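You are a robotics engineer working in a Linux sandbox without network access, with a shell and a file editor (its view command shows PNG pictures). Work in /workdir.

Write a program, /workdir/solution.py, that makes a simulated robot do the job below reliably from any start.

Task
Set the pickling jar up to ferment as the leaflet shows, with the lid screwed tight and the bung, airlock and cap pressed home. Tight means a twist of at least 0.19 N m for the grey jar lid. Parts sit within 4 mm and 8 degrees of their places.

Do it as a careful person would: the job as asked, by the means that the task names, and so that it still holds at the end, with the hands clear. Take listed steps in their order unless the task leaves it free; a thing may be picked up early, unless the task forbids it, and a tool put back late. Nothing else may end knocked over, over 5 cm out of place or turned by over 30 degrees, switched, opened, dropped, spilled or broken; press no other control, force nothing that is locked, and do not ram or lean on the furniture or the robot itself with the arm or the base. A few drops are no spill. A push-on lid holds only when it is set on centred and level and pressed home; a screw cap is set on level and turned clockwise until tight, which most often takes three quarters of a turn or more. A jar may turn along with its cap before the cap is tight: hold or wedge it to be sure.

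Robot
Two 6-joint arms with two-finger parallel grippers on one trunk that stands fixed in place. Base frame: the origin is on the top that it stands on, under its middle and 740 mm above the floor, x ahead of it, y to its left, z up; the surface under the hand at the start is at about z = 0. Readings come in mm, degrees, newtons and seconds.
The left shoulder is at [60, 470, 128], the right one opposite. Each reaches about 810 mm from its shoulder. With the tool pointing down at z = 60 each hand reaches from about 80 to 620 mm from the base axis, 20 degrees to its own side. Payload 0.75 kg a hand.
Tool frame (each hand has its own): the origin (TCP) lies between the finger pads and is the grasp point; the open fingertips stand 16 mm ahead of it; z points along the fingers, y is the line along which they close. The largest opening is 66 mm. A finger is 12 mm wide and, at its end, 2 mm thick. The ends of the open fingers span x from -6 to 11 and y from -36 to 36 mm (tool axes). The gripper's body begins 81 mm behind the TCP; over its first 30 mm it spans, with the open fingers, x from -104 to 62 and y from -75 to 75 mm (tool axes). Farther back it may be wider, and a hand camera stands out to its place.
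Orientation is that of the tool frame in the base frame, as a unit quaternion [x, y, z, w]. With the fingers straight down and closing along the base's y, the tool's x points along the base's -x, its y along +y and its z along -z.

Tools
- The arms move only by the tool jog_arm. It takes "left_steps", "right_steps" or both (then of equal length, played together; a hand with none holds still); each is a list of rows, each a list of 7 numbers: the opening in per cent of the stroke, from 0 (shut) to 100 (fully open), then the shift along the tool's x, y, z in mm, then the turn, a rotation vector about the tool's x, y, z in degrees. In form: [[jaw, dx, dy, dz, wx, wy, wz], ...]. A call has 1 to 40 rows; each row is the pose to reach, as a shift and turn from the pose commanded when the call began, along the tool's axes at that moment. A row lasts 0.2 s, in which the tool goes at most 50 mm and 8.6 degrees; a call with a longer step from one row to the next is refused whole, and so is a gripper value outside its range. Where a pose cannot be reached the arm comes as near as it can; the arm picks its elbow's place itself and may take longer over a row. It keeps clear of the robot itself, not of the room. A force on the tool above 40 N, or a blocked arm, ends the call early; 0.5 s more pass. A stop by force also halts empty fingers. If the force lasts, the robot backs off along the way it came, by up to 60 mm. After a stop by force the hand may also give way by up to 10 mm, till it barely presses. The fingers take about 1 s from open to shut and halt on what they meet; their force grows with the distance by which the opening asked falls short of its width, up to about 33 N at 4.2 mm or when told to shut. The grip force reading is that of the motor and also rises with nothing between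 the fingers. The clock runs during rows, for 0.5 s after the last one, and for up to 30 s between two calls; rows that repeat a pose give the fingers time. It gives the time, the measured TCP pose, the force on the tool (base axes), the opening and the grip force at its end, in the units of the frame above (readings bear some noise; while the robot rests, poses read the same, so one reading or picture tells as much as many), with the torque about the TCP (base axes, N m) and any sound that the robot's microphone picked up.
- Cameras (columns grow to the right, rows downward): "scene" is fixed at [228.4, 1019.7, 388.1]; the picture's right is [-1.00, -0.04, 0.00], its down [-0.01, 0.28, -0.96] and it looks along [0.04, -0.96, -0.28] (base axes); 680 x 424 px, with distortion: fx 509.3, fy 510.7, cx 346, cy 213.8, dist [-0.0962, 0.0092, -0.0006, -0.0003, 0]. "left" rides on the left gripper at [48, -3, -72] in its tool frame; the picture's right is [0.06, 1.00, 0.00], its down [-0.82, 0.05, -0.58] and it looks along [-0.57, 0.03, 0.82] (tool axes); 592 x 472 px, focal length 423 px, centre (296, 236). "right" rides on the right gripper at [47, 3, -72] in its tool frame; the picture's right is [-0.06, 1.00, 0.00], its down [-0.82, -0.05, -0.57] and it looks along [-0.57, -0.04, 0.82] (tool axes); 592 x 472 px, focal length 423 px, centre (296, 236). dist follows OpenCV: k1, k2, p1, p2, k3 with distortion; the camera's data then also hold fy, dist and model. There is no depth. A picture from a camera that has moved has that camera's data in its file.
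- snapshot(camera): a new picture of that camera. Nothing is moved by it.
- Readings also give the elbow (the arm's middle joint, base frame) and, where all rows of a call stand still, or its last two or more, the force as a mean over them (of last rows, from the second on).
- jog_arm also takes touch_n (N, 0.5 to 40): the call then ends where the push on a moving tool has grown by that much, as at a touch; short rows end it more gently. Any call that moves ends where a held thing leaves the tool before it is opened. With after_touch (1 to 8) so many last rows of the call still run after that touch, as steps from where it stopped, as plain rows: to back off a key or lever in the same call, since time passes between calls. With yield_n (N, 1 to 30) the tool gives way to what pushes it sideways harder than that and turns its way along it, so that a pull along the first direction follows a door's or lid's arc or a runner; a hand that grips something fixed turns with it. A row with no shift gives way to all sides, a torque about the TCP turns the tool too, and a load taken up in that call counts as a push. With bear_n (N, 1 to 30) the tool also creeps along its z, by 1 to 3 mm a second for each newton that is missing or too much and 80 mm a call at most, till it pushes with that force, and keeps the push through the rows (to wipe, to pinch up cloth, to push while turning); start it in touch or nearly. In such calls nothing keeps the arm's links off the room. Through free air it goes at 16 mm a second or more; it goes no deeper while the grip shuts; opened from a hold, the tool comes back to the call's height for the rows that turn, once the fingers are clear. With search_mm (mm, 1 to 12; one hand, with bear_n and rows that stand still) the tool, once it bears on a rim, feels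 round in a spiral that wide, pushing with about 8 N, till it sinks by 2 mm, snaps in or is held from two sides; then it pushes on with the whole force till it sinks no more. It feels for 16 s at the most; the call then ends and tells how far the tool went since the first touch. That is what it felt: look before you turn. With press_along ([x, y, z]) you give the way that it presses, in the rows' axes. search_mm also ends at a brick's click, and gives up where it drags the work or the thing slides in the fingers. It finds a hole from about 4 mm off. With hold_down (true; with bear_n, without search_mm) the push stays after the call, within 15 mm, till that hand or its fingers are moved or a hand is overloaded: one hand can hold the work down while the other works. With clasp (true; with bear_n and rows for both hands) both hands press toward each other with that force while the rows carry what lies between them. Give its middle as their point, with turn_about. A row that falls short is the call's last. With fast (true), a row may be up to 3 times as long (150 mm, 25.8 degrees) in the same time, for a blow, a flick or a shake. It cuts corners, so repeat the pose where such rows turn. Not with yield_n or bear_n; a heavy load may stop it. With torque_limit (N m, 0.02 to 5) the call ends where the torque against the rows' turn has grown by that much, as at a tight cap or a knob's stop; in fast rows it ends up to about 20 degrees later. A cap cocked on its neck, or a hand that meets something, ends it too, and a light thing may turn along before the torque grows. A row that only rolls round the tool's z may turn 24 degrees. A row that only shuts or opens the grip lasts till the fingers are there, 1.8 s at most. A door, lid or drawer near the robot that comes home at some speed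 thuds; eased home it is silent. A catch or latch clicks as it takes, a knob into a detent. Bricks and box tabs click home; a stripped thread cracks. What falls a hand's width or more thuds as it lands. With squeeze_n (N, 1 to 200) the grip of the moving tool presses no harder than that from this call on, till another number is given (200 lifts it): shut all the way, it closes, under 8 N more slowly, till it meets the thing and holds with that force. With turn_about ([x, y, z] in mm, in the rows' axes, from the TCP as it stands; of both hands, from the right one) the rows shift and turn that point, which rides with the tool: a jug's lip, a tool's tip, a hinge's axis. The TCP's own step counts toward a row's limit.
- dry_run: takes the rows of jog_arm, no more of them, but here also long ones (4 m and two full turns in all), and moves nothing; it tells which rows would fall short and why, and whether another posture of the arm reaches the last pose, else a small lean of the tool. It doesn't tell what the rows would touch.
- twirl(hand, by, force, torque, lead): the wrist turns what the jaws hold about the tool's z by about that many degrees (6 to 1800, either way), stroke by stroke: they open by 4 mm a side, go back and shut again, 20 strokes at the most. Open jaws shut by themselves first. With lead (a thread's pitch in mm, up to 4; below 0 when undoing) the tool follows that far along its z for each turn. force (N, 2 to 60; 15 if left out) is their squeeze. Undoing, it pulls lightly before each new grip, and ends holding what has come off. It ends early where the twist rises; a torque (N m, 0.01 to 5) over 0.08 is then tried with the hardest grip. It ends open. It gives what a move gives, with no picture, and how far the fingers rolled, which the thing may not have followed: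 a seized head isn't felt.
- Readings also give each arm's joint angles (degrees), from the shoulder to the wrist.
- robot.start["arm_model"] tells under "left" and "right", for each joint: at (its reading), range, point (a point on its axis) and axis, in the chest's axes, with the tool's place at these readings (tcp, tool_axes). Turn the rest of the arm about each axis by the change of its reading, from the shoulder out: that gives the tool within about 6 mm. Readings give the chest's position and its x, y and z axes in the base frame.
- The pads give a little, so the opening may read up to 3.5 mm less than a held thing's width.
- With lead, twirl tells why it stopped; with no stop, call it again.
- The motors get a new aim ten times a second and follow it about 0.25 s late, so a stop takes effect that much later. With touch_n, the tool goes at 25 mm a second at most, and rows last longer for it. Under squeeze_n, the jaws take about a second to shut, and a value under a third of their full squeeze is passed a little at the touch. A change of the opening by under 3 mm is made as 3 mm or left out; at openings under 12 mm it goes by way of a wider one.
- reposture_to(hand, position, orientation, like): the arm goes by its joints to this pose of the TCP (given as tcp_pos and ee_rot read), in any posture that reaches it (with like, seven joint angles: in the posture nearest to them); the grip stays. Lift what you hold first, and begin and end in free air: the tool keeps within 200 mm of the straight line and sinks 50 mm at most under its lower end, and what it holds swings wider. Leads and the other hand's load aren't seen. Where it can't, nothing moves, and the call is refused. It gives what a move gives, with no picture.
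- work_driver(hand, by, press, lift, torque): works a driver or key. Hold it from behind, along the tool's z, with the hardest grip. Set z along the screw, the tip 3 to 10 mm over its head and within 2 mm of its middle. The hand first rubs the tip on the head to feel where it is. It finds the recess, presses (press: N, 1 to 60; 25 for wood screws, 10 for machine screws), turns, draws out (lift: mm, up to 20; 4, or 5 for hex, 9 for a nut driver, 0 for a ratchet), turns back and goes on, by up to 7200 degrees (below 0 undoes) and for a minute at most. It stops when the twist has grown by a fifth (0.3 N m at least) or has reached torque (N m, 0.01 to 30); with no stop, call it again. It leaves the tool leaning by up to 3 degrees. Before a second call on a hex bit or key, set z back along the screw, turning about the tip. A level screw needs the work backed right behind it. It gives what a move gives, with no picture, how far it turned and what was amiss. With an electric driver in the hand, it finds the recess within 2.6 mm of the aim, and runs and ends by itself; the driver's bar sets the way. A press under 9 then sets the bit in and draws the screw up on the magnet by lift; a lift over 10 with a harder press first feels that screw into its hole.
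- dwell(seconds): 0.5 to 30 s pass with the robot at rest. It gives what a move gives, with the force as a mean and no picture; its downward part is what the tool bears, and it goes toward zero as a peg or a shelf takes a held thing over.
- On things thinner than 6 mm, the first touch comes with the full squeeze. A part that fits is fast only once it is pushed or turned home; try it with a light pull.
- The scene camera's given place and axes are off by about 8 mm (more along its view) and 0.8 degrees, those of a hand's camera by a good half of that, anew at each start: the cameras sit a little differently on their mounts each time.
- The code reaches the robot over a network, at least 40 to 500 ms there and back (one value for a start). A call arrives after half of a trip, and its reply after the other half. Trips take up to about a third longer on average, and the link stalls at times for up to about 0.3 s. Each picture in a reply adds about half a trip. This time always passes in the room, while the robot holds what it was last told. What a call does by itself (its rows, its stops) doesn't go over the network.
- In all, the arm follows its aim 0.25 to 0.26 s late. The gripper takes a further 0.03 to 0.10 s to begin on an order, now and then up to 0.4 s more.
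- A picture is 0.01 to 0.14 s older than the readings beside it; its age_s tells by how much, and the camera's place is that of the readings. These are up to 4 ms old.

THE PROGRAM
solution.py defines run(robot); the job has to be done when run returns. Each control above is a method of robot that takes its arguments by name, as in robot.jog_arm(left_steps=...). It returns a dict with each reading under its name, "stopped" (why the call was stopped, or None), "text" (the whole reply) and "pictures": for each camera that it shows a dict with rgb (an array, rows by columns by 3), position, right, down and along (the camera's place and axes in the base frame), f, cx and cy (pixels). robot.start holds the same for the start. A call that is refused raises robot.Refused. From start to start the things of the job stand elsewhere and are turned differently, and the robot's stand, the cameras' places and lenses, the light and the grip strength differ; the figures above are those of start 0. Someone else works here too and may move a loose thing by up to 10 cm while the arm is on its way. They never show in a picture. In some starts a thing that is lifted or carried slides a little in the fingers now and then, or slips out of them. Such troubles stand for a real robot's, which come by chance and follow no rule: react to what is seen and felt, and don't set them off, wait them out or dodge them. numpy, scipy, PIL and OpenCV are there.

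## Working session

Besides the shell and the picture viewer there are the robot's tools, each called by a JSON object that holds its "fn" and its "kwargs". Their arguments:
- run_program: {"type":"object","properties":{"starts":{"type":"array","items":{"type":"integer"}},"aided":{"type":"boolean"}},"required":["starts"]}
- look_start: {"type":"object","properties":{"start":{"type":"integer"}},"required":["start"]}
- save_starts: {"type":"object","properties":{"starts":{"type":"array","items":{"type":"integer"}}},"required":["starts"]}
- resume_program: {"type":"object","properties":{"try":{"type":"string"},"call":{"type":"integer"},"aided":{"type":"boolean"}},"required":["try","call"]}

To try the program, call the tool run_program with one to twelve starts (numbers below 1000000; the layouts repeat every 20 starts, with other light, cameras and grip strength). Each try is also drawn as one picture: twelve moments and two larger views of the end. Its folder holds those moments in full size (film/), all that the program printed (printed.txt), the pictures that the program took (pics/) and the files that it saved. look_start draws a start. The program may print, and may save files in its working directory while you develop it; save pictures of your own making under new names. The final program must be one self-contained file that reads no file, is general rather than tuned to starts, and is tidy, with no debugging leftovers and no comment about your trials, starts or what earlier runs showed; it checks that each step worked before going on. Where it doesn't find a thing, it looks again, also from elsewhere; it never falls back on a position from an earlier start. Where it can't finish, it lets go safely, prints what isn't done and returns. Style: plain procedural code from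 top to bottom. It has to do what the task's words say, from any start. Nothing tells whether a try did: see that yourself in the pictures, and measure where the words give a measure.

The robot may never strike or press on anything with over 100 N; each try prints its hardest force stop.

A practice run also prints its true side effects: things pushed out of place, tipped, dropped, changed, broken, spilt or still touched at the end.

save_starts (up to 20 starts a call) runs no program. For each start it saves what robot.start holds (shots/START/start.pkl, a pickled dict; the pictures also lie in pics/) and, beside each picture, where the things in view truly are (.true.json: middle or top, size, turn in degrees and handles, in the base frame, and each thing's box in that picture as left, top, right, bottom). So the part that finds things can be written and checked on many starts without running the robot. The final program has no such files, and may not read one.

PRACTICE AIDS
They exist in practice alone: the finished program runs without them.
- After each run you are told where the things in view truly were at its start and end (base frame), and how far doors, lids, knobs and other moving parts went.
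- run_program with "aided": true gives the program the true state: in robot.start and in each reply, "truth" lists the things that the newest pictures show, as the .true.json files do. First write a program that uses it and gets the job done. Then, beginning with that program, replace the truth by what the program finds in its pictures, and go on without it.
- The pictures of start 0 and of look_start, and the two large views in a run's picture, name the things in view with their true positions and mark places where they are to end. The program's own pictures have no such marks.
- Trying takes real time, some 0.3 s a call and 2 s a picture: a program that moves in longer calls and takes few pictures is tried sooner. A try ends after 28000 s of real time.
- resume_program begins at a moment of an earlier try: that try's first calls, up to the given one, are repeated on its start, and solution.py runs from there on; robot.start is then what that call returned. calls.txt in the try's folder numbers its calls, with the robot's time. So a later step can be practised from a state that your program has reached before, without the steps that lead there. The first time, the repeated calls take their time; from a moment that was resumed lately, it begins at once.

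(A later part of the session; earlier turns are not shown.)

```bash
cd /workdir; cat src/e_motion.py; cat src/h_handling.py
```

```text
# -------------------------------------------------------------------- motion

# The joints are soft: each hangs below its aim by the arm's weight, stops short of it by
# its friction, and gives way to a load by its stiffness (N m per degree).
FRICTION = np.array([0.18, 0.35, 0.45, 0.18, 0.25, 0.22])
STIFFNESS = np.radians([43, 265, 227, 10.4, 37, 10.4])
FULL_OPENING = 66.0

link = {}       # the robot and its latest reply
sounds = []     # what the microphone has picked up
aim = {}        # hand -> the joint angles that it was last told
jaw = {}        # hand -> the opening that it was last told, in mm
drag = {}       # hand -> each joint's lag beyond the usual, going down and going up


class Trouble(Exception):
    """A step did not go as it should."""


def call(control, **arguments):
    try:
        reply = getattr(link["robot"], control)(**arguments)
    except link["robot"].Refused as refusal:
        raise Trouble(f"the robot refused ({refusal})") from None
    sounds.append(str(reply.get("heard", "")))
    return reply


def heard(sound):
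    return any(sound in noise for noise in sounds)


def joints(hand):
    """The arm's joint readings, refined by the finer reading of the TCP's place."""
    reply, mirror = link["reply"], -SIDE[hand]
    q = np.array(reply[hand + "_joint angles"])[[0, 1, 3, 4, 5, 6]] * [mirror, 1, 1, mirror, 1, mirror]
    fine = nominal_joints(hand, np.array(reply[hand + "_tcp_pos"]), nominal_pose(hand, q)[1])
    return fine if abs(fine - q).max() < 0.5 else q


def opening(hand):
    return link["reply"][hand + "_opening"]


def load(hand):
    """How hard the hand pushes down; friction alone makes up to about 4 N of it."""
    return link["reply"][hand + "_contact_force"][2]


def sag(q):
    upper, fore = np.sin(np.radians(q[1] + ELBOW_BEND)), np.sin(np.radians(q[1] + q[2]))
    return np.array([0, 1.1 * upper + 0.8 * fore, 0.4 * fore, 0, 0, 0])


def friction(q):
    return FRICTION + [0, 0.5 * abs(sag(q)[1]), 0, 0, 0, 0]


def lags(hand, q):
    """How far the aims have to lead the joints, their sag apart, to move them down and up."""
    return np.outer([-1, 1], friction(q)) + drag[hand]


def pull(hand):
    """How far the aims lead the joints now, their sag apart."""
    q = joints(hand)
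    return np.clip(aim[hand] + sag(q) - q, -2 * friction(q), 2 * friction(q))


def take_aim(hand):
    """Give the arm a known aim that keeps it where it stands, since rows count from the last aim."""
    q, mirror = joints(hand) - sag(joints(hand)), -SIDE[hand]
    place, frame = nominal_pose(hand, q)
    like = np.insert(q * [mirror, 1, 1, mirror, 1, mirror], 2, 0)
    aim[hand] = q
    try:
        link["reply"] = call("reposture_to", hand=hand, position=place.tolist(), like=like.tolist(),
                             orientation=Rotation.from_matrix(frame).as_quat().tolist())
    except Trouble:
        pass


def strides(hand, path):
    """How far the tool shifts and turns from each posture of a path to the next."""
    places, frames = nominal_pose(hand, path)
    return size(np.diff(places, axis=0)), size(rotation_vector(np.swapaxes(frames[:-1], 1, 2) @ frames[1:]))


def resample(path, marks, places):
    return np.array([np.interp(marks, places, column) for column in np.transpose(path)]).T


def send(aims, **options):
    """Play rows of joint aims, for one hand or both; tells why the robot stopped, if it did."""
    count, done = max(len(path) for path in aims.values()), 0
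    aims = {hand: np.vstack([aim[hand], *path, *[path[-1]] * (count - len(path))]) for hand, path in aims.items()}
    pieces = np.max([np.divide(strides(hand, path), [[45], [8]]) for hand, path in aims.items()], (0, 1)) // 1 + 1
    marks = np.cumsum(np.repeat(1 / pieces, pieces.astype(int)))
    aims = {hand: resample(path, marks, np.arange(count + 1)) for hand, path in aims.items()}
    while done < len(marks):
        rows, length = {}, 40
        for hand, path in aims.items():
            origin, axes = nominal_pose(hand, aim[hand])
            places, frames = nominal_pose(hand, path[done:done + 40])
            turns = rotation_vector(axes.T @ frames)
            rows[hand] = np.c_[np.full(len(turns), 100 * jaw[hand] / FULL_OPENING), (places - origin) @ axes, turns]
            length = min(length, np.argmax(np.r_[size(turns) > 160, True]))
        link["reply"] = call("jog_arm", **{hand + "_steps": rows[hand][:length].tolist() for hand in rows}, **options)
        stopped, done = link["reply"]["stopped"], done + length
        for hand, path in aims.items():
            aim[hand] = path[done - 1]
            if stopped:
                take_aim(hand)
        if stopped:
            return stopped


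def paced(hand, corners, pace):
    """Rows along a joint-space polyline, easing in and out; pace 1 is the travelling speed."""
    fine = np.vstack([corners[0]] + [np.linspace(a, b, 21)[1:] for a, b in zip(corners, corners[1:])])
    shifts, turns = strides(hand, fine)
    effort = np.max([shifts / 32, turns / 6.8, abs(np.diff(fine, axis=0)).max(1) / 8], 0)
    effort = np.r_[0, np.cumsum(effort / pace + 1e-9)]
    count = int(np.ceil(effort[-1] + 1.5)) if effort[-1] > 0.5 else 1
    steps = np.minimum(np.minimum(np.arange(1, count + 1), np.arange(count, 0, -1)), 2)
    return resample(fine, np.cumsum(steps) / steps.sum() * effort[-1], effort)


def leading(hand, path):
    """Aims that lead each joint along the path by its lag."""
    start = last = joints(hand)
    lead, aims = pull(hand), []
    for q in path:
        down, up = lags(hand, q)
        wanted = np.where(q > last, up, down)
        wanted = np.where((lead / wanted > 1) & (abs(q - start) < 1), lead, wanted)
        moving = abs(q - last) > 0.03
        lead, last = np.where(moving, wanted, np.clip(lead, 1.5 * down, 1.5 * up)), np.where(moving, q, last)
        aims.append(q - sag(q) + lead)
    return np.array(aims)


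def follow(paths, pace=1.0):
    """Move one hand or both through free air along joint-space corners."""
    before = {hand: joints(hand) for hand in paths}
    rows = {hand: paced(hand, [before[hand], *corners], pace) for hand, corners in paths.items()}
    stopped = send({hand: leading(hand, path) for hand, path in rows.items()})
    if stopped:
        raise Trouble(f"the move was stopped ({stopped})")
    for hand, path in rows.items():
        q = joints(hand)
        last = q - np.vstack([before[hand], path])[-min(3, len(path) + 1)]
        for way, moved in enumerate((last < -0.15, last > 0.15)):
            drag[hand][way, moved] += 0.3 * (pull(hand) - lags(hand, q)[way])[moved]
        drag[hand] = np.clip(drag[hand], -0.9 * FRICTION, 0.9 * FRICTION)


def jacobian(hand, q, point):
    """How a point in the tool frame shifts (mm) and how the tool turns for a degree of each joint."""
    points, frames = chain(hand, true_joints(q, errors[hand]))
    tip = points[-1] + frames[-1] @ point
    axes = np.array([frames[j][:, JOINT_AXIS[j]] for j in range(6)])
    return np.vstack([np.radians(np.cross(axes, tip - np.array(points[:6]))).T, axes.T])


def trim(hand, goal, point, tolerance, tries=4):
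    """Nudge the joints, the freer ones first, till the point is at its goal.

    tolerance is what may remain across (mm), in height (mm) and in angle.
    """
    scale = np.repeat(tolerance, [2, 1, 3])[:, None] * np.array([[1], [1], [1], [1], [1], [3]])
    for _ in range(tries):
        q = joints(hand)
        slopes = jacobian(hand, q, point) / scale
        miss = slopes @ (goal - q)
        if max(size(miss[:2]), abs(miss[2]), size(miss[3:])) < 1:
            return
        free = np.ones(6, bool)
        for _ in range(2):
            used = slopes * free
            step = np.linalg.solve(used.T @ used + np.diag(2.5 * friction(q)), used.T @ miss)
            free &= abs(step) > 0.1 * friction(q) + 0.02
        follow({hand: [q + step * free]})


def line(hand, start, goal):
    """Joint-space corners that keep the tool on a straight line."""
    (a, first), (b, second) = tool_pose(hand, start), tool_pose(hand, goal)
    turn = rotation_vector(second @ first.T)
    shares = np.linspace(0, 1, int(size(b - a) / 15) + 2)[1:-1]
    return [joints_for(hand, a + (b - a) * t, rotation(turn * t) @ first) for t in shares] + [goal]


def raised(hand, q, height, inward=0, aside=0):
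    """The posture q with the hand lifted to a height, drawn toward the shoulder and swung aside."""
    place, frame = nominal_pose(hand, q)
    place = place + unit((SHOULDER[hand] - place) * [1, 1, 0]) * inward + UP * max(height - place[2], 0)
    lifted = nominal_joints(hand, place, frame, LONGEST_SPAN - 8) + [aside, 0, 0, 0, 0, 0]
    return np.clip(lifted + 360 * np.round((q - lifted) / 360), JOINT_LOW, JOINT_HIGH)


def route(hand, goal):
    """Corners of a short way to the goal that keeps clear of everything."""
    start, other = joints(hand), joints(OTHER[hand])

    def gaps(q):
        return clearance(hand, q, max(opening(hand), jaw[hand]), held.get(hand), other=other)

    ends = gaps(np.array([start, goal]))
    low = min(nominal_pose(hand, q)[0][2] for q in (start, goal))
    best, best_way = -np.inf, None
    for aside in (0, 12, -12):
        ways = [[goal]] + [[raised(hand, start, low + rise, first, aside), raised(hand, goal, low + rise, second, aside),
                            goal] for first, second in ((0, 0), (0, 70), (70, 0), (70, 70), (150, 150))
                           for rise in range(0, 281, 40)]
        for way in sorted(ways, key=lambda way: len(paced(hand, [start, *way], 1.0))):
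            path = paced(hand, [start, *way], 0.5)
            places, gap = nominal_pose(hand, path)[0], gaps(path)
            wanted = np.min(ends[:, None] - 3 + 0.3 * size(places - places[[0, -1], None]), 0)
            spare = np.min(gap - np.minimum(wanted, 28))
            if spare > 0:
                return way
            if spare > best and gap.min() > min(*ends, 5) - 8:
                best, best_way = spare, way
    if best_way is None:
        raise Trouble("there is no clear way")
    return best_way


def travel(hand, goal):
    if abs(goal - joints(hand)).max() > 1.5:
        follow({hand: route(hand, goal)})


def slide(hand, goal, pace=0.5):
    follow({hand: line(hand, joints(hand), goal)}, pace)


def lift(hand, rise):
    q = joints(hand)
    slide(hand, raised(hand, q, nominal_pose(hand, q)[0][2] + rise))


def set_jaw(hand, width, **options):
    jaw[hand] = float(np.clip(width, 0, FULL_OPENING))
    send({hand: [aim[hand]] * 2}, **options)


def relax(hand):
    """Take all strain out of the arm."""
    easy = joints(hand) - sag(joints(hand))
    send({hand: [(aim[hand] + easy) / 2, easy]})


def lower(hand, posture, heights):
    """Go down through the heights until the hand bears on something; tells whether it does.

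    posture gives the joint angles for a height.
    """
    for height in heights:
        path = paced(hand, [joints(hand), *line(hand, joints(hand), posture(height))], 0.13)
        stopped = send({hand: leading(hand, path)}, touch_n=30)
        note('    lower', height, 'miss', tool_pose(hand, joints(hand))[0] - tool_pose(hand, posture(height))[0], 'F', load(hand), stopped)  #DEV
        if stopped or load(hand) > 7:
            return True
    return False


def bear(hand, path, point, force):
    """Follow a path of postures while a point of the tool pushes down with this force."""
    motion, (down, up) = path[-1] - path[0], lags(hand, path[-1])
    lead = np.where(motion > 0.15, up, np.where(motion < -0.15, down, 0)) - sag(path[-1])
    torques = [jacobian(hand, q, point)[:3].T @ (-force * UP) for q in path[1:]]
    return send({hand: path[1:] + lead + np.degrees(torques) / 1000 / STIFFNESS})


# ------------------------------------------------------------------ handling

def holds(hand):
    """Whether something is between the fingers; the rubber bung gives by several mm."""
    return opening(hand) > 0.4 * GRIP[held[hand]["kind"]][2]


def check_grip(hand):
    if not holds(hand):
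        raise Trouble("the part is not in the fingers")


def confirm(hand, name):
    """Look at a part on the table from close by; it has to be where the map has it."""
    thing, fit = things[name], look(hand, [name])["seen"].get(name)
    if fit is None:
        raise Trouble(f"the {name} is not where it was")
    if lying(thing):
        thing["axis"] = settle_on_table(fit)["axis"]


def pick_up(name, plan):
    hand, kind = plan["hand"], KIND[name]
    _, depth, width = GRIP[kind]

    def posture(back):
        return joints_for(hand, *grip_pose(things[name], plan["height"], depth + back, plan["pick"], plan["tilt"]))

    make_room(hand)
    jaw[hand] = FULL_OPENING
    travel(hand, posture(STAND_OFF))
    confirm(hand, name)
    widths = np.minimum(width + np.array([30, 20, 11]), FULL_OPENING)
    jaw[hand] = float(max(widths, key=lambda w: min(clearance(hand, posture(0), w, skip=[name]), 10)))
    slide(hand, posture(26), 0.6)
    confirm(hand, name)
    slide(hand, posture(0), 0.3)
    trim(hand, posture(0), np.array([0, 0, depth]), (1.0, 1.0, 1.0))
    set_jaw(hand, 0, squeeze_n=14 if kind == "bung" else 200)
    if not 0.65 * width < opening(hand) < width + 4:
        raise Trouble(f"the fingers have not closed on the {name} as they should")
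    part = in_tool(hand, joints(hand), things.pop(name))
    at, axis, lever = part["at"] * [1, 0, 1], unit(part["axis"] * [1, 0, 1]), plan["height"] - TALL[kind] / 2
    held[hand] = dict(part, name=name, at=at, axis=axis, lever=lever, pinch=at + lever * axis)
    note('gripped', name, opening(hand), part['at'], part['axis'])  #DEV
    lift(hand, 45)
    check_grip(hand)


def holding_posture(hand, base, axis, frame):
    """The posture, near the given tool frame, that puts the held part's base and axis there."""
    part = held[hand]
    frame = swing(frame @ part["axis"], axis) @ frame
    return joints_for(hand, base - frame @ base_of(part), frame)


def let_go(hand):
    """Open the fingers and take them up and away; tells where the part was left."""
    if load(hand) > 5:
        relax(hand)
    part = in_world(hand, joints(hand), held.pop(hand))
    set_jaw(hand, GRIP[part["kind"]][2] + {"weight": 9, "float": 5}.get(part["kind"], 18))
    lift(hand, 70)
    jaw[hand] = FULL_OPENING
    return part


def set_down(hand, spot, frame):
    """Leave the held part at a spot on the table."""
    def posture(height):
        return holding_posture(hand, base_of(spot) + height * UP, spot["axis"], frame)

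    travel(hand, posture(35))
    check_grip(hand)
    look(hand)
    lower(hand, posture, (3, 0, -2))
    part = let_go(hand)
    things[part["name"]] = new_thing(spot["kind"], [*part["at"][:2], spot["at"][2]], spot["axis"])


def put_aside(hand):
    """Set the held part down at the nearest easy spot."""
    part, q, options = held[hand], joints(hand), []
    for spot in free_spots(part):
        for yaw in YAWS:
            frame = spin(2, yaw) @ tool_pose(hand, q)[1]
            if angle_between(frame @ part["axis"], spot["axis"]) < 60:
                goal = holding_posture(hand, base_of(spot), spot["axis"], frame)
                cost = strain(hand, goal) + size(goal - q) / 100 - 3 * tool_pose(hand, goal)[1][2, 2] ** 9
                options.append((cost, goal, spot, frame))
    for cost, goal, spot, frame in sorted(options, key=lambda option: option[0]):
        if np.isfinite(cost) and clearance(hand, goal, FULL_OPENING) > 5:
            return set_down(hand, spot, frame)
    raise Trouble(f"there is no room to set the {part['name']} down")
```

```bash
cd /workdir; cat src/g_planning.py; cat src/f_looking.py
```

```text
# ------------------------------------------------------------------ planning

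# Each kind's grips: their heights above the part's base, their depth in the fingers, their width.
# Only the airlock can go on the jar by its second grip; the others serve to right a fallen part.
GRIP = {"plate": ([20], 10, 12.8), "weight": ([10], 10, 47.6), "lid": ([37], 7, 43.8), "collar": ([10.5], 10, 57.4),
        "bung": ([20.5, 15], 10, 29.7), "airlock": ([52, 33], 8, 36), "float": ([30, 17], 10.5, 21.8),
        "cap": ([10.5, 7], 10, 43.6)}
TILTS = np.arange(-135, 136, 5.0)
STAND_OFF = 65
DETOUR = 3.5    # what it costs to set a part down on its way

setbacks = []   # hands and postures with which the present step has failed


def base_of(thing):
    return thing["at"] - thing["axis"] * TALL[thing["kind"]] / 2


def grip_pose(thing, height, depth, yaw, tilt):
    """The tool's pose for a grip; yaw and tilt count from the part's own axis."""
    axis = thing["axis"]
    frame = spin(2, bearing(axis) * lying(thing)) @ spin(1, angle_between(UP, axis)) @ tool_frame(yaw, tilt)
    return base_of(thing) + np.multiply.outer(height, axis) - depth * frame[..., 2], frame


def grip_costs(hand, thing, grip, skip, rise=None):
    """What each height and tilt (rows) and each yaw (columns) costs at a thing, and the postures.

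    The hand comes along its fingers, or, with rise, from that far straight above.
    """
    heights, depth, width = grip
    height, tilt, yaw = (g.reshape(-1, len(YAWS)) for g in np.meshgrid(heights, TILTS, YAWS, indexing="ij"))
    place, frame = grip_pose(thing, height, depth, yaw, tilt)
    away = -STAND_OFF * frame[..., 2] if rise is None else rise * UP
    near, far = joints_for(hand, place, frame), joints_for(hand, place + away, frame)
    width = min(width + (11 if rise is None else 5), FULL_OPENING)
    lowest = place[..., 2] + 16 * frame[..., 2, 2] - 5 * abs(frame[..., 2, 0]) - (width / 2 + 2) * abs(frame[..., 2, 1])
    slant, airlock = angle_between(frame[..., 2], -UP), thing["kind"] == "airlock"
    allowed = slant < (91 if airlock and not lying(thing) else 56)
    allowed &= (height == heights[0]) | airlock | (rise is None)
    cost = strain(hand, near) + 0.5 * strain(hand, far) + 20 * frame[..., 2, 1] ** 2 + (height != heights[0])
    cost += abs(abs(tilt) - 60) / 60 if airlock else slant ** 2 / 800
    cost += sum(3 * (abs(near - q).max(-1) < 35) for own, q in setbacks if own == hand)
    usable = np.isfinite(cost) & allowed & (lowest > 1) & (abs(near - far).max(-1) < 45)
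    if usable.any():
        gap = np.minimum(*(clearance(hand, q[usable], width, skip=skip) for q in (near, far)))
        room = 16 if rise is None else np.clip(gap.max(), 4, 16)
        cost[usable] += np.where(gap > -5, 4 * np.maximum(1 - gap / room, 0) ** 2, np.inf)
    return np.where(usable, cost, np.inf), near


def best_grip(kind, starts, ends):
    """The cheapest hand, grip and yaws, given each hand's costs where the part is and where it goes."""
    heights, tilts = (g.ravel() for g in np.meshgrid(GRIP[kind][0], TILTS, indexing="ij"))
    plans = []
    for hand in HANDS:
        (first, pick), (second, put) = starts[hand], ends[hand]
        roll = abs(pick[:, :, None, 5] - put[:, None, :, 5]) + abs(pick[:, :, None, 5] - joints(hand)[5]) / 2
        total = first[:, :, None] + second[:, None, :] + roll / 400
        k, i, j = np.unravel_index(total.argmin(), total.shape)
        plans.append({"hand": hand, "height": heights[k], "tilt": tilts[k], "pick": YAWS[i], "put": YAWS[j],
                      "cost": total[k, i, j]})
    return min(plans, key=lambda plan: plan["cost"])


def free_spots(thing, skip=()):
    """Places on the table where a part could be set down: upright or, unless it is so now, lying."""
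    kind = thing["kind"]
    grid = np.array([[x, y, 0.0] for x in range(140, 501, 40) for y in range(-320, 321, 40)])
    room = room_gap(grid + 10 * UP, skip) - max(RADIUS[kind], TALL[kind] / 2)
    spots = []
    for i in np.argsort(-np.minimum(room, 70) + abs(grid[:, 1]) / 20):
        if room[i] > 25 and all(size(grid[i] - spot) > 75 for spot in spots):
            spots.append(grid[i])
    tilts = [tilt for tilt in RESTING[kind] if tilt == 0 or tilt == 90 and thing["axis"][2] < 0.5]
    poses = resting_poses(kind, tilts, 45)
    return [new_thing(kind, spot + height * UP, axis) for spot in spots[:16] for axis, height in poses]


def plan_move(name, goal, rise):
    """How to take a part to its goal: directly, or first to a spot from where that goes better."""
    thing = things[name]
    kind = thing["kind"]
    starts = {hand: grip_costs(hand, thing, GRIP[kind], [name]) for hand in HANDS}
    ends = {hand: grip_costs(hand, goal, GRIP[kind], [name] + fitted[-1:], rise) for hand in HANDS}
    best = dict(best_grip(kind, starts, ends), spot=None)
    spots = free_spots(thing, [name]) if best["cost"] > DETOUR + 1 else []
    tables = [{hand: grip_costs(hand, spot, GRIP[kind], [name]) for hand in HANDS} for spot in spots]
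    ease = np.array([np.ravel([table[hand][0].min(1) for hand in HANDS]) for table in tables + [ends]])
    hops = np.min(ease[:-1, None] + ease, -1)
    onward = np.minimum(hops[:, -1], np.min(DETOUR + 0.7 * hops[:, :-1] + hops[:, -1], 1, initial=np.inf))
    for spot, table, rest in zip(spots, tables, onward):
        first = best_grip(kind, starts, table)
        if DETOUR + 0.7 * first["cost"] + rest < best["cost"]:
            best = dict(first, spot=spot, cost=DETOUR + 0.7 * first["cost"] + rest)
    if not np.isfinite(best["cost"]):
        raise Trouble(f"no hand can take the {name} to its place")
    return best


def plan_touch(name, grip):
    """The hand, yaw and tilt with which a part on the jar is best reached from above."""
    costs = np.array([grip_costs(hand, things[name], grip, [name], 40)[0] for hand in HANDS]) + TILTS[:, None] ** 2 / 250
    for k, hand in enumerate(HANDS):
        costs[k] += angle_between(heading(YAWS), -tool_pose(hand, joints(hand))[1][:, 0]) / 400
    k, i, j = np.unravel_index(costs.argmin(), costs.shape)
    if not np.isfinite(costs.min()):
        raise Trouble(f"no hand can reach the {name}")
    return HANDS[k], YAWS[j], TILTS[i]


def plan_strokes():
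    """The hand and the tilt that turn the lid best, with the first and the last yaw of a stroke."""
    (height,), depth, _ = GRIP["lid"]
    yaws, plans = np.arange(360, -360, -4.0), []
    for hand in HANDS:
        for tilt in np.arange(-45, 46, 5.0):
            q = joints_for(hand, *grip_pose(things["lid"], height, depth, yaws, tilt))
            cost = strain(hand, q) + np.where(clearance(hand, q, FULL_OPENING, skip=["lid"]) > 3, 0, np.inf)
            ends = np.flatnonzero(np.r_[True, (cost[1:] > 3) | (abs(np.diff(q, axis=0)).max(1) > 20), True])
            k = np.argmax(np.diff(ends))
            first, last = ends[k] + 1, ends[k + 1] - 1
            if last - first > 8:
                price = cost[first:last].mean() + abs(tilt) / 4 + 100 / (last - first)
                plans.append((price, hand, tilt, yaws[first], yaws[last]))
    if not plans:
        raise Trouble("no hand can turn the lid")
    return min(plans)[1:]


# ------------------------------------------------------------------- looking

# Views that cover the table, for the left hand: x, y, yaw, tilt.  The right hand mirrors them.
SURVEY = [(320, 200, -175, -15), (265, 185, -110, 0), (365, 175, -65, 5), (235, 335, -5, -10), (200, 270, 20, -5),
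          (305, 170, 110, -15)]
SECOND_SURVEY = [(250, 330, 150, -10), (340, 330, -20, -15), (330, 160, -10, 12), (340, 150, -120, 5),
                 (190, 190, -60, -12), (230, 170, -150, -15)]
YAWS = np.arange(-180, 180, 15.0)

# The parts that are open at their base, with a radius that takes in the hole and some of its rim.
OPEN_END = {"float": 7.6, "cap": 19.2}

fitted = []     # names of the parts that are on the jar, from the bottom up


def survey_posture(hand, view):
    x, y, yaw, tilt = view
    return joints_for(hand, np.array([x, y * SIDE[hand], 290.0]), tool_frame(yaw * SIDE[hand], tilt))


def rest_posture(hand):
    """Out of the other arm's way, with the jar in view."""
    place = np.array([290.0, 430.0 * SIDE[hand], 300.0])
    way = (things["jar"]["at"] if "jar" in things else np.array([300.0, 0.0, 0.0])) - place
    tilt = np.clip(angle_between(way - 130 * UP, -UP) - 28, 0, 25)
    return joints_for(hand, place, tool_frame(bearing(way), tilt))


def make_room(hand):
    """Take the other arm out of this one's way."""
    travel(OTHER[hand], rest_posture(OTHER[hand]))


def best_view(hands, point, distance, yaw, tilt=0):
    """The hand and the posture that show a point, as nearly from this yaw and tilt as is easy."""
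    tilts, yaws = np.meshgrid(np.arange(-20, 61, 10.0), YAWS)
    frames, views = tool_frame(yaws.ravel(), tilts.ravel()), []
    for hand in hands:
        eye = mount[hand] + distance * CAMERA_TURN[hand] @ unit(np.array([0, -0.15, 1]))
        q = joints_for(hand, point - frames @ eye, frames)
        cost = strain(hand, q) + (angle_between(heading(yaws), heading(yaw)) / 40).ravel() ** 2
        cost += ((tilts.ravel() - tilt) / 30) ** 2 + np.where(clearance(hand, q, FULL_OPENING) > 18, 0, np.inf)
        views.append((cost.min(), hand, q[cost.argmin()]))
    cost, hand, q = min(views, key=lambda view: view[0])
    if not np.isfinite(cost):
        raise Trouble("no hand can look there")
    return hand, q


def snapshot(hand):
    return call("snapshot", camera=hand)["pictures"][hand]["rgb"]


def in_view(picture, thing):
    camera = camera_of(picture)
    depth = ((thing["at"] - camera[0]) @ camera[1])[2]
    reach = FOCAL * RADIUS[thing["kind"]] / max(depth, 1)
    return 40 < depth < 900 and np.all(abs(project(camera, thing["at"]) - CENTRE) < CENTRE + 0.5 * reach)


def unobstructed(picture, thing, others):
    """The picture with everything masked that stands in front of the thing."""
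    camera, clear = camera_of(picture), picture["clear"].copy()
    way = thing["at"] - camera[0]
    for other in others:
        offset = other["at"] - camera[0]
        if 0 < offset @ unit(way) < size(way) and size(np.cross(offset, unit(way))) < 130:
            clear *= 1 - cv2.dilate(silhouette(other, camera), np.ones((5, 5), np.uint8))
    return clear


def measure_grip(picture):
    """Measure how the held part lies in the hand, where it may have slid or swung."""
    hand, q = picture["hand"], picture["q"]
    part, frame = in_world(hand, q, held[hand]), tool_pose(hand, q)[1]
    fit = fit_outline(picture, part, (), play=(1.5, 1.5, 1), lean=2)
    for sink, lean in ((0, 0), (4, 0), (8, 0), (-4, 0), (0, 10), (0, -10), (4, 20), (4, -20)):
        if fit["support"] < 0.7:
            guess = dict(part, at=part["at"] - sink * UP, axis=rotation(lean * frame[:, 1]) @ part["axis"])
            tried = fit_outline(picture, guess, (), play=(3, 3, 3), lean=4, reaches=(12, 8, 5, 3, 2, 1.5))
            fit = tried if tried["support"] > fit["support"] + 0.05 else fit
    if fit["support"] > 0.6:
        # The camera judges distance badly, most of all of the squeezed bung, and parts mostly slide downward.
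        part = in_tool(hand, q, fit)
        moved = part["at"] + part["lever"] * part["axis"] - part["pinch"]
        doubt = unit(part["pinch"] - mount[hand]) * (2.5 if part["kind"] == "bung" else 1.0)
        likely = np.eye(3) + 9 * np.outer(frame[2], frame[2])
        accepted = likely @ np.linalg.solve(likely + np.outer(doubt, doubt), moved)
        held[hand] = dict(part, at=part["at"] + accepted - moved)
    return fit  #DEV


def in_front(thing):
    """All that may hide a thing; the airlock does not hide the float inside it."""
    see_through = ("block", "airlock") if thing["kind"] == "float" else ("block",)
    carried = [in_world(hand, joints(hand), part) for hand, part in held.items()]
    return [other for other in things.values() if other is not thing and other["kind"] not in see_through] + carried


def in_place(picture, fit, thing):
    """Whether an outline lies in the direction in which the map has the thing."""
    view = thing["at"] - camera_of(picture)[0]
    return size(np.cross(fit["at"] - thing["at"], unit(view))) < 7 + 0.015 * size(view)


def take_look(hand):
    """Take a picture and bring all that it shows up to date; it lists the things that were seen."""
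    picture = new_picture(hand, joints(hand), opening(hand), snapshot(hand))
    picture["seen"] = {}
    if hand in held:
        measure_grip(picture)
    for name, thing in things.items():
        if name == "block" or not in_view(picture, thing):
            continue
        if name not in fitted:
            fit = examine(picture, thing, 12, in_front(thing))
        elif size(thing["at"] - camera_of(picture)[0]) < 330:
            fit = dict(fit_outline(picture, thing, in_front(thing), play=(2, 2, 4)), score=0.6)
            if name == fitted[-1] and fit["support"] < 0.6:
                wide = fit_outline(picture, thing, in_front(thing), play=(4, 4, 4), reaches=(14, 9, 5, 3, 2, 1.5))
                fit = dict(wide, score=0.6) if wide["support"] > 0.7 else fit
        else:
            continue
        picture.setdefault("fits", {})[name] = fit  #DEV
        plain = fit["shown"] > 0.25 and fit["support"] > 0.55 and fit["score"] + fit["support"] > 1.1
        if plain and in_place(picture, fit, thing):
            picture["seen"][name] = fit
            record(picture, fit, thing)
    adjust()
    return picture


def spot_part(picture, name):
    """Put a part on the map if the picture shows it on the table."""
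    kind = KIND[name]
    for fit in search(picture, kind, fallen=True):
        twins = [things[twin] for twin in NAMES[kind] if twin in things and twin != name]
        if all(size(fit["at"] - twin["at"]) > 30 for twin in twins):
            things[name] = settle_on_table(fit)
            record(picture, fit, things[name])
            adjust()
            return True
    return False


def centre_on_jar():
    for name in fitted:
        things[name] = dict(things[name], at=np.r_[things["jar"]["at"][:2], things[name]["at"][2]])


def jar_elsewhere(picture):
    if "jar" not in things or "jar" in picture["seen"]:
        return False
    return any(not in_place(picture, fit, things["jar"]) for fit in search(picture, "jar"))


def look(hand, expected=()):
    """Look, and once more when the arm has come to rest if the picture is not as expected."""
    picture = take_look(hand)
    if expected and not set(expected) & set(picture["seen"]) or jar_elsewhere(picture):
        link["reply"] = call("dwell", seconds=0.7)
        picture = take_look(hand)
        if jar_elsewhere(picture):
            spot_part(picture, "jar")
            centre_on_jar()
            raise Trouble("the jar has been moved")
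    return picture


def look_from(hand, q, expected=()):
    make_room(hand)
    jaw[hand] = FULL_OPENING
    travel(hand, q)
    return look(hand, expected)


def survey():
    """Look over the table with both hands, and find the parts."""
    shots = [(hand, joints(hand), link["reply"]["pictures"][hand]["rgb"]) for hand in HANDS]
    for hand in HANDS:
        take_aim(hand)
    for views in (SURVEY, SECOND_SURVEY):
        for view in views:
            follow({hand: [survey_posture(hand, view)] for hand in HANDS})
            shots += [(hand, joints(hand), snapshot(hand)) for hand in HANDS]
        for hand in HANDS:
            measure_mount(hand, [rgb for own, _, rgb in shots if own == hand], opening(hand))
        map_table([new_picture(hand, q, opening(hand), rgb) for hand, q, rgb in shots])
        if all(name in things for names in NAMES.values() for name in names if name != "block"):
            break
    follow({hand: [rest_posture(hand)] for hand in HANDS})


def outward(point):
    """The yaw in which the nearer arm reaches out to a point."""
    return bearing(point - SHOULDER["left" if point[1] > 0 else "right"])


def find_again(name, near):
    """Search for a part: around a point first, then all over the table.  Tells whether it was found."""
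    near = near * [1, 1, 0]
    views = [best_view(HANDS, near, 400, outward(near) + turn, -10) for turn in (0, 100, -100)]
    views += [(hand, survey_posture(hand, view)) for hand in HANDS for view in SURVEY + SECOND_SURVEY]
    for hand, q in views:
        try:
            if spot_part(look_from(hand, q), name):
                note('found', name, things[name]['at'], things[name]['axis'])  #DEV
                return True
        except Trouble as trouble:
            print(f"{name}: a view is left out, as {trouble}")
    return False


def look_closely(name, yaw, tilt):
    return look_from(*best_view(HANDS, things[name]["at"], 180, yaw, tilt), [name])


def outward_first(yaws, point):
    return sorted(yaws, key=lambda yaw: -heading(yaw) @ heading(outward(point)))


def study_pose(name):
    """Settle how a part rests, from a view that shows both its ends."""
    thing, kind = things[name], KIND[name]
    if lying(thing):
        picture = look_closely(name, outward_first(bearing(thing["axis"]) + np.array([-90, 90]), thing["at"])[0], -20)
    else:
        picture = look_closely(name, outward(thing["at"]), 15)
    guesses = likely_poses(picture, kind, project(camera_of(picture), thing["at"]), RESTING[kind], 45)
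    fits = [examine(picture, guess, 45, in_front(thing)) for guess in guesses]
    note('   poses', [(np.round(f['axis'], 1).tolist(), round(f['score'], 2), round(float(f['support']), 2)) for f in fits])  #DEV
    fit = max(fits, key=merit)
    if not convincing(fit):
        raise Trouble(f"the {name} is not where it was")
    things[name] = settle_on_table(fit)
    record(picture, fit, things[name])
    if kind in OPEN_END:
        find_open_end(name)


def find_open_end(name):
    """Tell the ends of the float or the cap apart: the closed one is evenly bright."""
    thing = things[name]
    for yaw in outward_first(bearing(thing["axis"]) + np.array([0, 180]), thing["at"]):
        picture = look_closely(name, yaw, 20)
        fit, camera = picture["seen"].get(name), camera_of(picture)
        facing = unit(camera[0] - fit["at"]) @ fit["axis"] if fit else 0
        if abs(facing) > 0.4:
            end = fit["at"] + np.sign(facing) * fit["axis"] * TALL[name] / 2
            face = end + np.multiply.outer(np.linspace(2, OPEN_END[name], 8), spokes_about(fit["axis"]))
            dark, bright = np.percentile(sample(picture["image"], project(camera, face)).sum(-1) + 10, [10, 90])
            note('   open end', facing, dark / bright)  #DEV
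            thing["axis"] = thing["axis"] * np.sign(facing) * (1 if dark > 0.66 * bright else -1)
            return
    raise Trouble(f"no end of the {name} can be seen")
```

```bash
cd /workdir; cat src/c_world.py; cat src/d_clearance.py; cat src/z_dev.py
```

```text
# ----------------------------------------------------------------- the table

things = {}     # name -> thing, for all that stands still
sightings = []  # where the cameras saw things
leaflet = {}    # middle of the leaflet's foot line, and the way in which it leans

LEAFLET_HALF, LEAFLET_DEPTH, LEAFLET_TOP, LEAFLET_SLOPE = 210, 193, 265, 1.75
POLE_FOOT = np.zeros(2)

# The tilts at which each kind can come to rest; it is laid out at the first.
RESTING = {kind: (0,) for kind in SHAPES}
RESTING.update(weight=(0, 90), collar=(0, 90), bung=(0, 63, 90, 180), airlock=(90, 180), float=(0, 90, 180),
               cap=(0, 90, 180))


def on_table(point):
    bases = min(size(point[:2] - SHOULDER[h][:2]) for h in HANDS)
    return -60 < point[0] < 760 and abs(point[1]) < 620 and bases > 90 and size(point[:2] - POLE_FOOT) > 55


def resting_pose(kind, tilt, yaw):
    """The axis of a part that rests on the table, and the height of its middle."""
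    axis = spin(2, yaw) @ spin(1, tilt)[:, 2]
    return axis, np.max(PROFILE[kind] @ [size(axis[:2]), -axis[2]])


def lying(thing):
    return abs(thing["axis"][2]) < 0.5


def resting_poses(kind, tilts, step=15):
    return [resting_pose(kind, tilt, yaw) for tilt in tilts for yaw in range(0, 360, step if tilt % 180 else 360)]


def drop_to(camera, pixel, height):
    way = ray(camera, pixel)
    return camera[0] + way * (height - camera[0][2]) / min(way[2], -0.05)


def examine(picture, thing, reach, others=(), **freedom):
    """Look for a thing within reach pixels of where it is thought to be."""
    camera = camera_of(picture)
    for window in (reach, 5) if reach > 12 else (reach,):
        score, pixel = match_colour(picture, thing, window, unobstructed(picture, thing, others))
        thing = dict(thing, at=drop_to(camera, pixel, thing["at"][2]))
    if score < 0.3 or thing["kind"] == "block":
        return dict(thing, score=score, shown=0.0, support=0.0, range=1.0)
    distance = size(thing["at"] - camera[0])
    slide = match_edges(picture, thing, others, 7 + 0.12 * FOCAL * RADIUS[thing["kind"]] / distance)
    thing = dict(thing, at=drop_to(camera, pixel + slide, thing["at"][2]))
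    freedom = {"play": (5, 5, 0.04 * distance), "lean": 5 if lying(thing) else 0.01, **freedom}
    return dict(fit_outline(picture, thing, others, **freedom), score=score, range=distance)


def convincing(fit):
    if fit["kind"] == "block":
        return fit["score"] > 0.55
    return fit["score"] > 0.45 and fit["shown"] > 0.45 and fit["support"] > 0.65


def likely_poses(picture, kind, pixel, tilts, reach):
    """The ways of resting, near a pixel, that suit its colours best: a few for each tilt."""
    likely = []
    for tilt in tilts:
        guesses = [new_thing(kind, drop_to(camera_of(picture), pixel, z), axis) for axis, z in resting_poses(kind, [tilt])]
        if len(guesses) > 1:
            order = np.argsort([-match_colour(picture, guess, reach)[0] for guess in guesses])
            guesses = [guesses[k] for k in (*order[:3], order[0] - len(order) // 2)]
        likely += guesses
    return likely


def search(picture, kind, fallen=False):
    """All things of one kind that the picture shows on the table."""
    camera = camera_of(picture)
    blobs = (cv2.GaussianBlur(picture["colours"][SHAPES[kind][0]], (0, 0), 1.5) > 0.5).astype(np.uint8)
    count, labels, stats, _ = cv2.connectedComponentsWithStats(blobs)
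    found = []
    for label in 1 + np.argsort(-stats[1:, 4])[:10]:
        if stats[label, 4] < 60:
            break
        hull = cv2.convexHull(cv2.findNonZero((labels == label).astype(np.uint8)))
        moments = cv2.moments(hull)
        pixel = np.array([moments["m10"], moments["m01"]]) / max(moments["m00"], 1)
        at = drop_to(camera, pixel, TALL[kind] / 2)
        radius = FOCAL * RADIUS[kind] / size(at - camera[0])
        area = np.pi * radius ** 2 * max(1, TALL[kind] / RADIUS[kind] / 2)
        if not on_table(at) or not 0.25 < moments["m00"] / area < 4 or behind_leaflet(at, camera[0]):
            continue
        guesses = likely_poses(picture, kind, pixel, RESTING[kind] if fallen else RESTING[kind][:1], 6)
        fit = max((examine(picture, guess, int(0.7 * radius) + 6) for guess in guesses), key=merit)
        if convincing(fit) and all(size(fit["at"] - known["at"]) > 25 for known in found):
            found.append(fit)
    return found


def merit(fit):
    return fit["score"] * (0.2 + fit["support"]) * (0.5 + fit["shown"])


def record(picture, fit, thing):
    """Keep a fitted outline as a sighting of the thing."""
    eye, frame = camera_of(picture)
    seen = (fit["at"] - eye) @ frame
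    lateral = 0.25 + 0.001 * size(seen)
    covariance = frame.T @ fit["covariance"] @ frame + lateral ** 2 * np.eye(3) + 0.015 ** 2 * np.outer(seen, seen)
    sightings.append({"hand": picture["hand"], "q": picture["q"], "thing": thing, "seen": seen,
                      "weight": np.linalg.cholesky(np.linalg.inv(covariance)).T})


def adjust(rounds=2):
    """Fit both arms' errors and the places of the things to all sightings."""
    marks = list({id(s["thing"]): s["thing"] for s in sightings}.values())
    index = {id(mark): i for i, mark in enumerate(marks)}
    start = np.array([[*mark["at"][:2], mark["level"][0]] for mark in marks])
    groups = []
    for k, hand in enumerate(HANDS):
        own = [s for s in sightings if s["hand"] == hand]
        if own:
            groups.append((k, hand, [index[id(s["thing"])] for s in own],
                           *(np.array([s[key] for s in own]) for key in ("q", "seen", "weight"))))
    count, cameras = len(ERROR_SPREAD), {}

    def residuals(x):
        places, rows = start + x[2 * count:].reshape(-1, 3), []
        for k, hand, which, q, seen, weight in groups:
            error = x[k * count:(k + 1) * count]
            key = (hand, error.tobytes())
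            if key not in cameras:
                cameras[key] = camera_pose(hand, q, error)
            eye, frame = cameras[key]
            rows.append(np.einsum("nij,nj->ni", weight, np.einsum("ni,nij->nj", places[which] - eye, frame) - seen))
        return np.concatenate(rows)

    if marks:
        x = np.r_[errors["left"], errors["right"], (np.array([mark["at"] for mark in marks]) - start).ravel()]
        spread = np.r_[ERROR_SPREAD, ERROR_SPREAD, np.ravel([[50, 50, mark["level"][1]] for mark in marks])]
        x, _ = least_squares(residuals, x, spread, rounds)
        errors.update(left=x[:count], right=x[count:2 * count])
        for mark, place in zip(marks, start + x[2 * count:].reshape(-1, 3)):
            mark["at"] = place
        return residuals(x)


def leaflet_coordinates(points):
    """Distance behind the leaflet's foot line, distance along it, and height."""
    return (points - leaflet["foot"]) @ spin(2, leaflet["yaw"])


def leaflet_gap(points):
    if not leaflet:
        return np.full(points.shape[:-1], 999.0)
    back, along, height = np.moveaxis(leaflet_coordinates(points), -1, 0)
    face = (height - LEAFLET_SLOPE * back) / np.hypot(1, LEAFLET_SLOPE)
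    return np.max([face, abs(along) - LEAFLET_HALF, height - LEAFLET_TOP, back - LEAFLET_DEPTH], 0)


def behind_leaflet(point, eye):
    return leaflet_gap(np.linspace(point, eye, 30)).min() < -5


def find_leaflet(pictures):
    """Place the leaning board so that it covers paper and is bordered by wood."""
    back, along = (g.ravel() for g in np.meshgrid([5, 15, 40, 80], np.linspace(-198, 198, 12)))
    paper = np.c_[back, along, back * LEAFLET_SLOPE]
    front = [[-10, y, 0] for y in np.linspace(-200, 200, 24)]
    border = np.array(front + [[x, y, 0] for x in np.linspace(0, 60, 8) for y in (-225, 225)])

    def scores(poses):
        frames, feet = spin(2, poses[:, 2]), np.c_[poses[:, :2], 0 * poses[:, 0]]
        shares = []
        for points in (paper, border):
            places = feet[:, None] + points @ np.swapaxes(frames, 1, 2)
            views = [(picture["colours"], project(camera_of(picture), places)) for picture in pictures]
            wood, white = (sum(sample(maps[name], pixels) for maps, pixels in views) for name in ("wood", "neutral"))
            shares.append([np.mean(count / (wood + white + 0.3), 1) for count in (wood, white)])
        return shares[0][1] - 5 * shares[0][0] + shares[1][0] - 3 * shares[1][1]

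    best = np.array([530.0, 0.0, 0.0])
    for steps in ([np.arange(-150, 120, 15), np.arange(-560, 561, 35), np.arange(-21, 22, 6)],
                  [np.arange(-16, 17, 4), np.arange(-40, 41, 8), np.arange(-6, 7, 1.5)]):
        poses = best + np.stack(np.meshgrid(*steps), -1).reshape(-1, 3)
        best = poses[scores(poses).argmax()]
    leaflet.update(foot=np.r_[best[:2], 0.0], yaw=best[2])


NAMES = {"jar": ["jar"], "plate": ["plate"], "weight": ["first weight", "second weight"], "lid": ["lid"],
         "collar": ["collar"], "bung": ["bung"], "airlock": ["airlock"], "float": ["float"], "cap": ["cap"],
         "block": ["block"]}
KIND = {name: kind for kind, names in NAMES.items() for name in names}


def settle_on_table(fit):
    """The thing that a fitted outline stands for, resting on the table."""
    kind = fit["kind"]
    tilt = min(RESTING[kind], key=lambda tilt: abs(tilt - angle_between(UP, fit["axis"])))
    axis, height = resting_pose(kind, tilt, bearing(fit["axis"]))
    return new_thing(kind, [*fit["at"][:2], height], axis)


def map_table(pictures):
    """Find the parts in the first pictures, and with them the arms' errors."""
    for gather in (60, 25):
        found = [(picture, fit) for picture in pictures for kind in NAMES for fit in search(picture, kind)]
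        found.sort(key=lambda pair: -merit(pair[1]))
        things.clear()
        sightings.clear()
        for kind, names in NAMES.items():
            own = [pair for pair in found if pair[1]["kind"] == kind]
            for name in names:
                groups = [[b for b in own if size(a[1]["at"][:2] - b[1]["at"][:2]) < gather] for a in own]
                if groups:
                    group = max(groups, key=lambda g: sum(merit(fit) ** 2 for _, fit in g))
                    own = [pair for pair in own if all(pair is not member for member in group)]
                    things[name] = settle_on_table(max((fit for _, fit in group), key=lambda f: merit(f) / f["range"]))
                    for picture, fit in group if kind != "block" else ():
                        record(picture, fit, things[name])
        adjust(10)
        find_leaflet(pictures)


# ----------------------------------------------------------------- clearance

# What a kind takes up, as tubes: inner radius, outer radius, bottom, top.
BULK = {kind: [(-99, RADIUS[kind], 0, TALL[kind])] for kind in SHAPES}
BULK.update(jar=[(-99, 60, 0, 88), (40, 57, 88, 102), (40, 44, 102, 126)], block=[(-99, 39, 0, 32)],
            plate=[(-99, 38, 0, 4), (-99, 6.5, 0, 36)], lid=[(-99, 48, 0, 20), (-99, 22, 0, 50)],
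            airlock=[(16.5, 18, 18, 74), (-99, 5, 0, 62)])

# The hand as balls (x, y, z, radius), with a margin; fingers are given by one of them, shut.
FINGER_BALLS = np.array([(x * side, y, z, r) for side in (-1, 1) for x, y, z, r in [
    (4, 1, 15, 1), (6, 3, 6, 3), (8, 5, -6, 5), (11, 8, -20, 7), (15, 11, -38, 11), (15, 13, -60, 15)]], float)
BODY_BALLS = np.array([(0, y, -92, 26) for y in (-62, -30, 0, 30, 62)] + [
    (50, 0, -77, 20), (28, 0, -86, 16), (-80, 0, -120, 44), (-40, 0, -125, 30), (0, 0, -130, 40), (0, 0, -170, 40),
    (0, 0, -205, 42)], float)
POLE = np.linspace([-10, 0, 80], [-200, 0, 560], 14)
JOINT_LOW, JOINT_HIGH = np.array([-170, -95, 14, -165, 12, -170]), np.array([170, 66, 170, 165, 122, 170])
LONGEST_SPAN = 598

held = {}       # hand -> the thing that it holds, in its tool frame


def in_world(hand, q, part):
    place, frame = tool_pose(hand, q)
    return dict(part, at=place + frame @ part["at"], axis=frame @ part["axis"])


def in_tool(hand, q, thing):
    place, frame = tool_pose(hand, q)
    return dict(thing, at=(thing["at"] - place) @ frame, axis=thing["axis"] @ frame)


def part_balls(part):
    """Balls that cover a held part."""
    r, half = RADIUS[part["kind"]], TALL[part["kind"]] / 2
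    ring = (r - 5) * spokes_about(part["axis"], 10)
    return np.array([[*(part["at"] + spoke + z * part["axis"]), 7] for z in (5 - half, half - 5) for spoke in ring])


def arm_balls(hand, q, opening, part=None):
    """Centres and radii of the balls that stand for hand, load and arm at the joint angles q."""
    fingers = [(FINGER_BALLS + [0, opening / 2, 0, 0]) * [1, side, 1, 1] for side in (-1, 1)]
    local = np.vstack(fingers + [BODY_BALLS] + ([part_balls(part)] if part else []))
    points, frames = chain(hand, true_joints(q, errors[hand]))
    centres = points[-1][..., None, :] + local[:, :3] @ np.swapaxes(frames[-1], -1, -2)
    links = [points[i] + (points[j] - points[i]) * t for i, j in ((1, 2), (2, 4)) for t in np.arange(0.3, 1.01, 0.14)]
    centres = np.concatenate([centres, np.stack(links, -2)], -2) + errors[hand][9:12]
    return centres, np.r_[local[:, 3], [38] * len(links)]


def tube_gap(points, base, axis, tubes):
    offsets = points - base
    z = offsets @ axis
    r = np.sqrt(np.maximum(np.sum(offsets ** 2, -1) - z * z, 0))
    gaps = []
    for inner, outer, bottom, top in tubes:
        side, end = np.maximum(inner - r, r - outer), np.maximum(bottom - z, z - top)
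        gaps.append(np.hypot(np.maximum(side, 0), np.maximum(end, 0)) + np.minimum(np.maximum(side, end), 0))
    return np.min(gaps, 0)


def thing_gap(points, thing):
    return tube_gap(points, thing["at"] - thing["axis"] * TALL[thing["kind"]] / 2, thing["axis"], BULK[thing["kind"]])


def room_gap(points, skip=()):
    """How far the points are from the furniture, the robot's feet and the things."""
    gaps = [leaflet_gap(points), 735 - points[..., 0], tube_gap(points, np.zeros(3), UP, [(-99, 55, 0, 110)]),
            size(points[..., None, :] - POLE).min(-1) - 28]
    gaps += [tube_gap(points, SHOULDER[h] * [1, 1, 0], UP, [(-99, 108, 0, 22), (-99, 70, 0, 100)]) for h in HANDS]
    gaps += [thing_gap(points, thing) for name, thing in things.items() if name not in skip]
    return np.min(gaps, 0)


def clearance(hand, q, opening, part=None, skip=(), other=None):
    """The least gap between the arm and its surroundings; other is the other arm's joint angles."""
    centres, radii = arm_balls(hand, q, opening, part)
    gap = np.minimum(room_gap(centres, skip), centres[..., 2] + 20 * (radii < 6)) - radii
    if other is not None:
        theirs, their_radii = arm_balls(OTHER[hand], other, 66)
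        theirs, their_radii = theirs[their_radii > 6], their_radii[their_radii > 6]
        gap = np.minimum(gap, (size(centres[..., None, :] - theirs) - their_radii).min(-1) - radii - 15)
    return gap.min(-1)


def strain(hand, q):
    """How awkward a posture is: 0 when easy, infinite when out of range."""
    span = size(chain(hand, q)[0][4] - SHOULDER[hand])
    cost = 2 * ramp(span, 560, LONGEST_SPAN) ** 2 + (q[..., 3] / 60) ** 2 + 2 * ramp(-q[..., 4], -40, -12)
    cost = cost + ramp(q[..., 4], 110, 122) + ramp(abs(q[..., 5]), 140, 170)
    return np.where((span < LONGEST_SPAN) & np.all((q > JOINT_LOW) & (q < JOINT_HIGH), -1), cost, np.inf)




# ---- development only
import pickle, copy, time, traceback
np.set_printoptions(precision=1, suppress=True, linewidth=200)
DEV = {'log': [], 'lines': [], 'truth': {}, 'looks': [], 'n': 0, 't0': time.time()}


class Tap:
    def __init__(s, robot):
        s.robot, s.start, s.Refused = robot, robot.start, robot.Refused
        s.add('start', {}, robot.start)

    def add(s, n, k, r):
        e = {a: b for a, b in r.items() if a not in ('pictures', 'text')}
        e['png'] = {c: cv2.imencode('.png', p['rgb'][:, :, ::-1])[1] for c, p in r.get('pictures', {}).items()}
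        DEV['log'].append(dict(call=n, args=k, reply=e))
        if r.get('heard') or r.get('stopped'):
            note('   >>', n, r.get('heard'), str(r.get('stopped'))[:110])
        for t in r.get('truth') or []:
            key = t['name'].split()[-1]
            DEV['truth'].setdefault(key, []).append((len(DEV['log']), t))

    def __getattr__(s, n):
        def f(**k):
            DEV['n'] += 1
            r = getattr(s.robot, n)(**k)
            s.add(n, k, r)
            return r
        return f


def note(*a):
    DEV['lines'].append(f"[{DEV['n']} {link['reply']['clock']:.0f}] " + ' '.join(str(np.round(x, 2)) if isinstance(x, float) else str(x) for x in a))


def state(hand, what):
    r = link['reply']
    part = in_world(hand, joints(hand), held[hand])
    entry = base_of(on_jar(part['name'], STEPS[part['name']][2]))
    note('  ', what, 'base', base_of(part) - entry, 'tilt', np.degrees(part['axis'][:2]), 'F', r.get(hand + '_mean force', r[hand + '_contact_force']), 'Mz', r[hand + '_ft_torque'][2], 'open', opening(hand))


def latest(kind):
    rows = DEV['truth'].get(kind)
    if not rows:
        return []
    return [t for n, t in rows if n == rows[-1][0]]


def report(name):
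    jar = latest('jar')
    if not jar:
        note('placed', name, things[name]['at'])
    else:
        c = np.array(jar[0]['centre']) * [1, 1, 0]
        ts = [t for t in latest(things[name]['kind']) if size((np.array(t['centre']) - c)[:2]) < 60]
        note('placed', name, 'mine', things[name]['at'] - things['jar']['at'] * [1, 1, 0], 'true', [((np.array(t['centre']) - c).tolist(), t.get('tilt'), t.get('yaw')) for t in ts], 'jar', jar[0]['centre'], jar[0]['yaw'])


plain_look, plain_run, plain_grip = take_look, run, measure_grip


def measure_grip(picture):
    picture['part'] = plain_grip(picture)


def take_look(hand):
    before = copy.deepcopy((dict(things), dict(held), dict(errors), dict(mount), list(fitted)))
    p = plain_look(hand)
    DEV['looks'].append(dict(n=DEV['n'], i=len(DEV['log']) - 1, hand=hand, q=p['q'], opening=opening(hand), before=before, fits=p.get('fits', {}), part=p.get('part'), other=joints(OTHER[hand])))
    text = ' '.join(f"{n[:6]}:{f['support']:.2f}/{f['shown']:.1f}{np.round(f['at'] - before[0][n]['at'], 1)}" for n, f in p.get('fits', {}).items() if f['shown'] > 0 and (n in fitted[-2:] or n == 'jar' or size(f['at'] - camera_of(p)[0]) < 190) and n in before[0])
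    if hand in held:
        text += f" part {p['part']['support']:.2f} {held[hand]['at']} {np.degrees(held[hand]['axis'][:2])}"
        ts = [t for t in latest(held[hand]['kind']) if t['centre'][2] > 60]
        if ts and latest('jar'):
            w = in_world(hand, p['q'], held[hand])
            text += f" mine {w['at'] - things['jar']['at'] * [1, 1, 0]} true {np.array(max(ts, key=lambda t: t['centre'][2])['centre']) - np.array(latest('jar')[0]['centre']) * [1, 1, 0]} tilt {ts[0].get('tilt')}"
    note('   look', hand[0], text)
    return p


def run(robot):
    try:
        plain_run(Tap(robot))
    except Exception:
        DEV['lines'].append(traceback.format_exc()[-900:])
        print(DEV['lines'][-1][-300:])
    finally:
        open('notes.txt', 'w').write('\n'.join(DEV['lines']) + '\n')
        pickle.dump(dict(log=DEV['log'], looks=DEV['looks'], sightings=sightings, errors=errors, mount=mount, things=things, leaflet=leaflet, lag=drag), open('dev.pkl', 'wb'))
        print(f"{time.time() - DEV['t0']:.0f}s real, cpu {time.process_time():.0f}")
```

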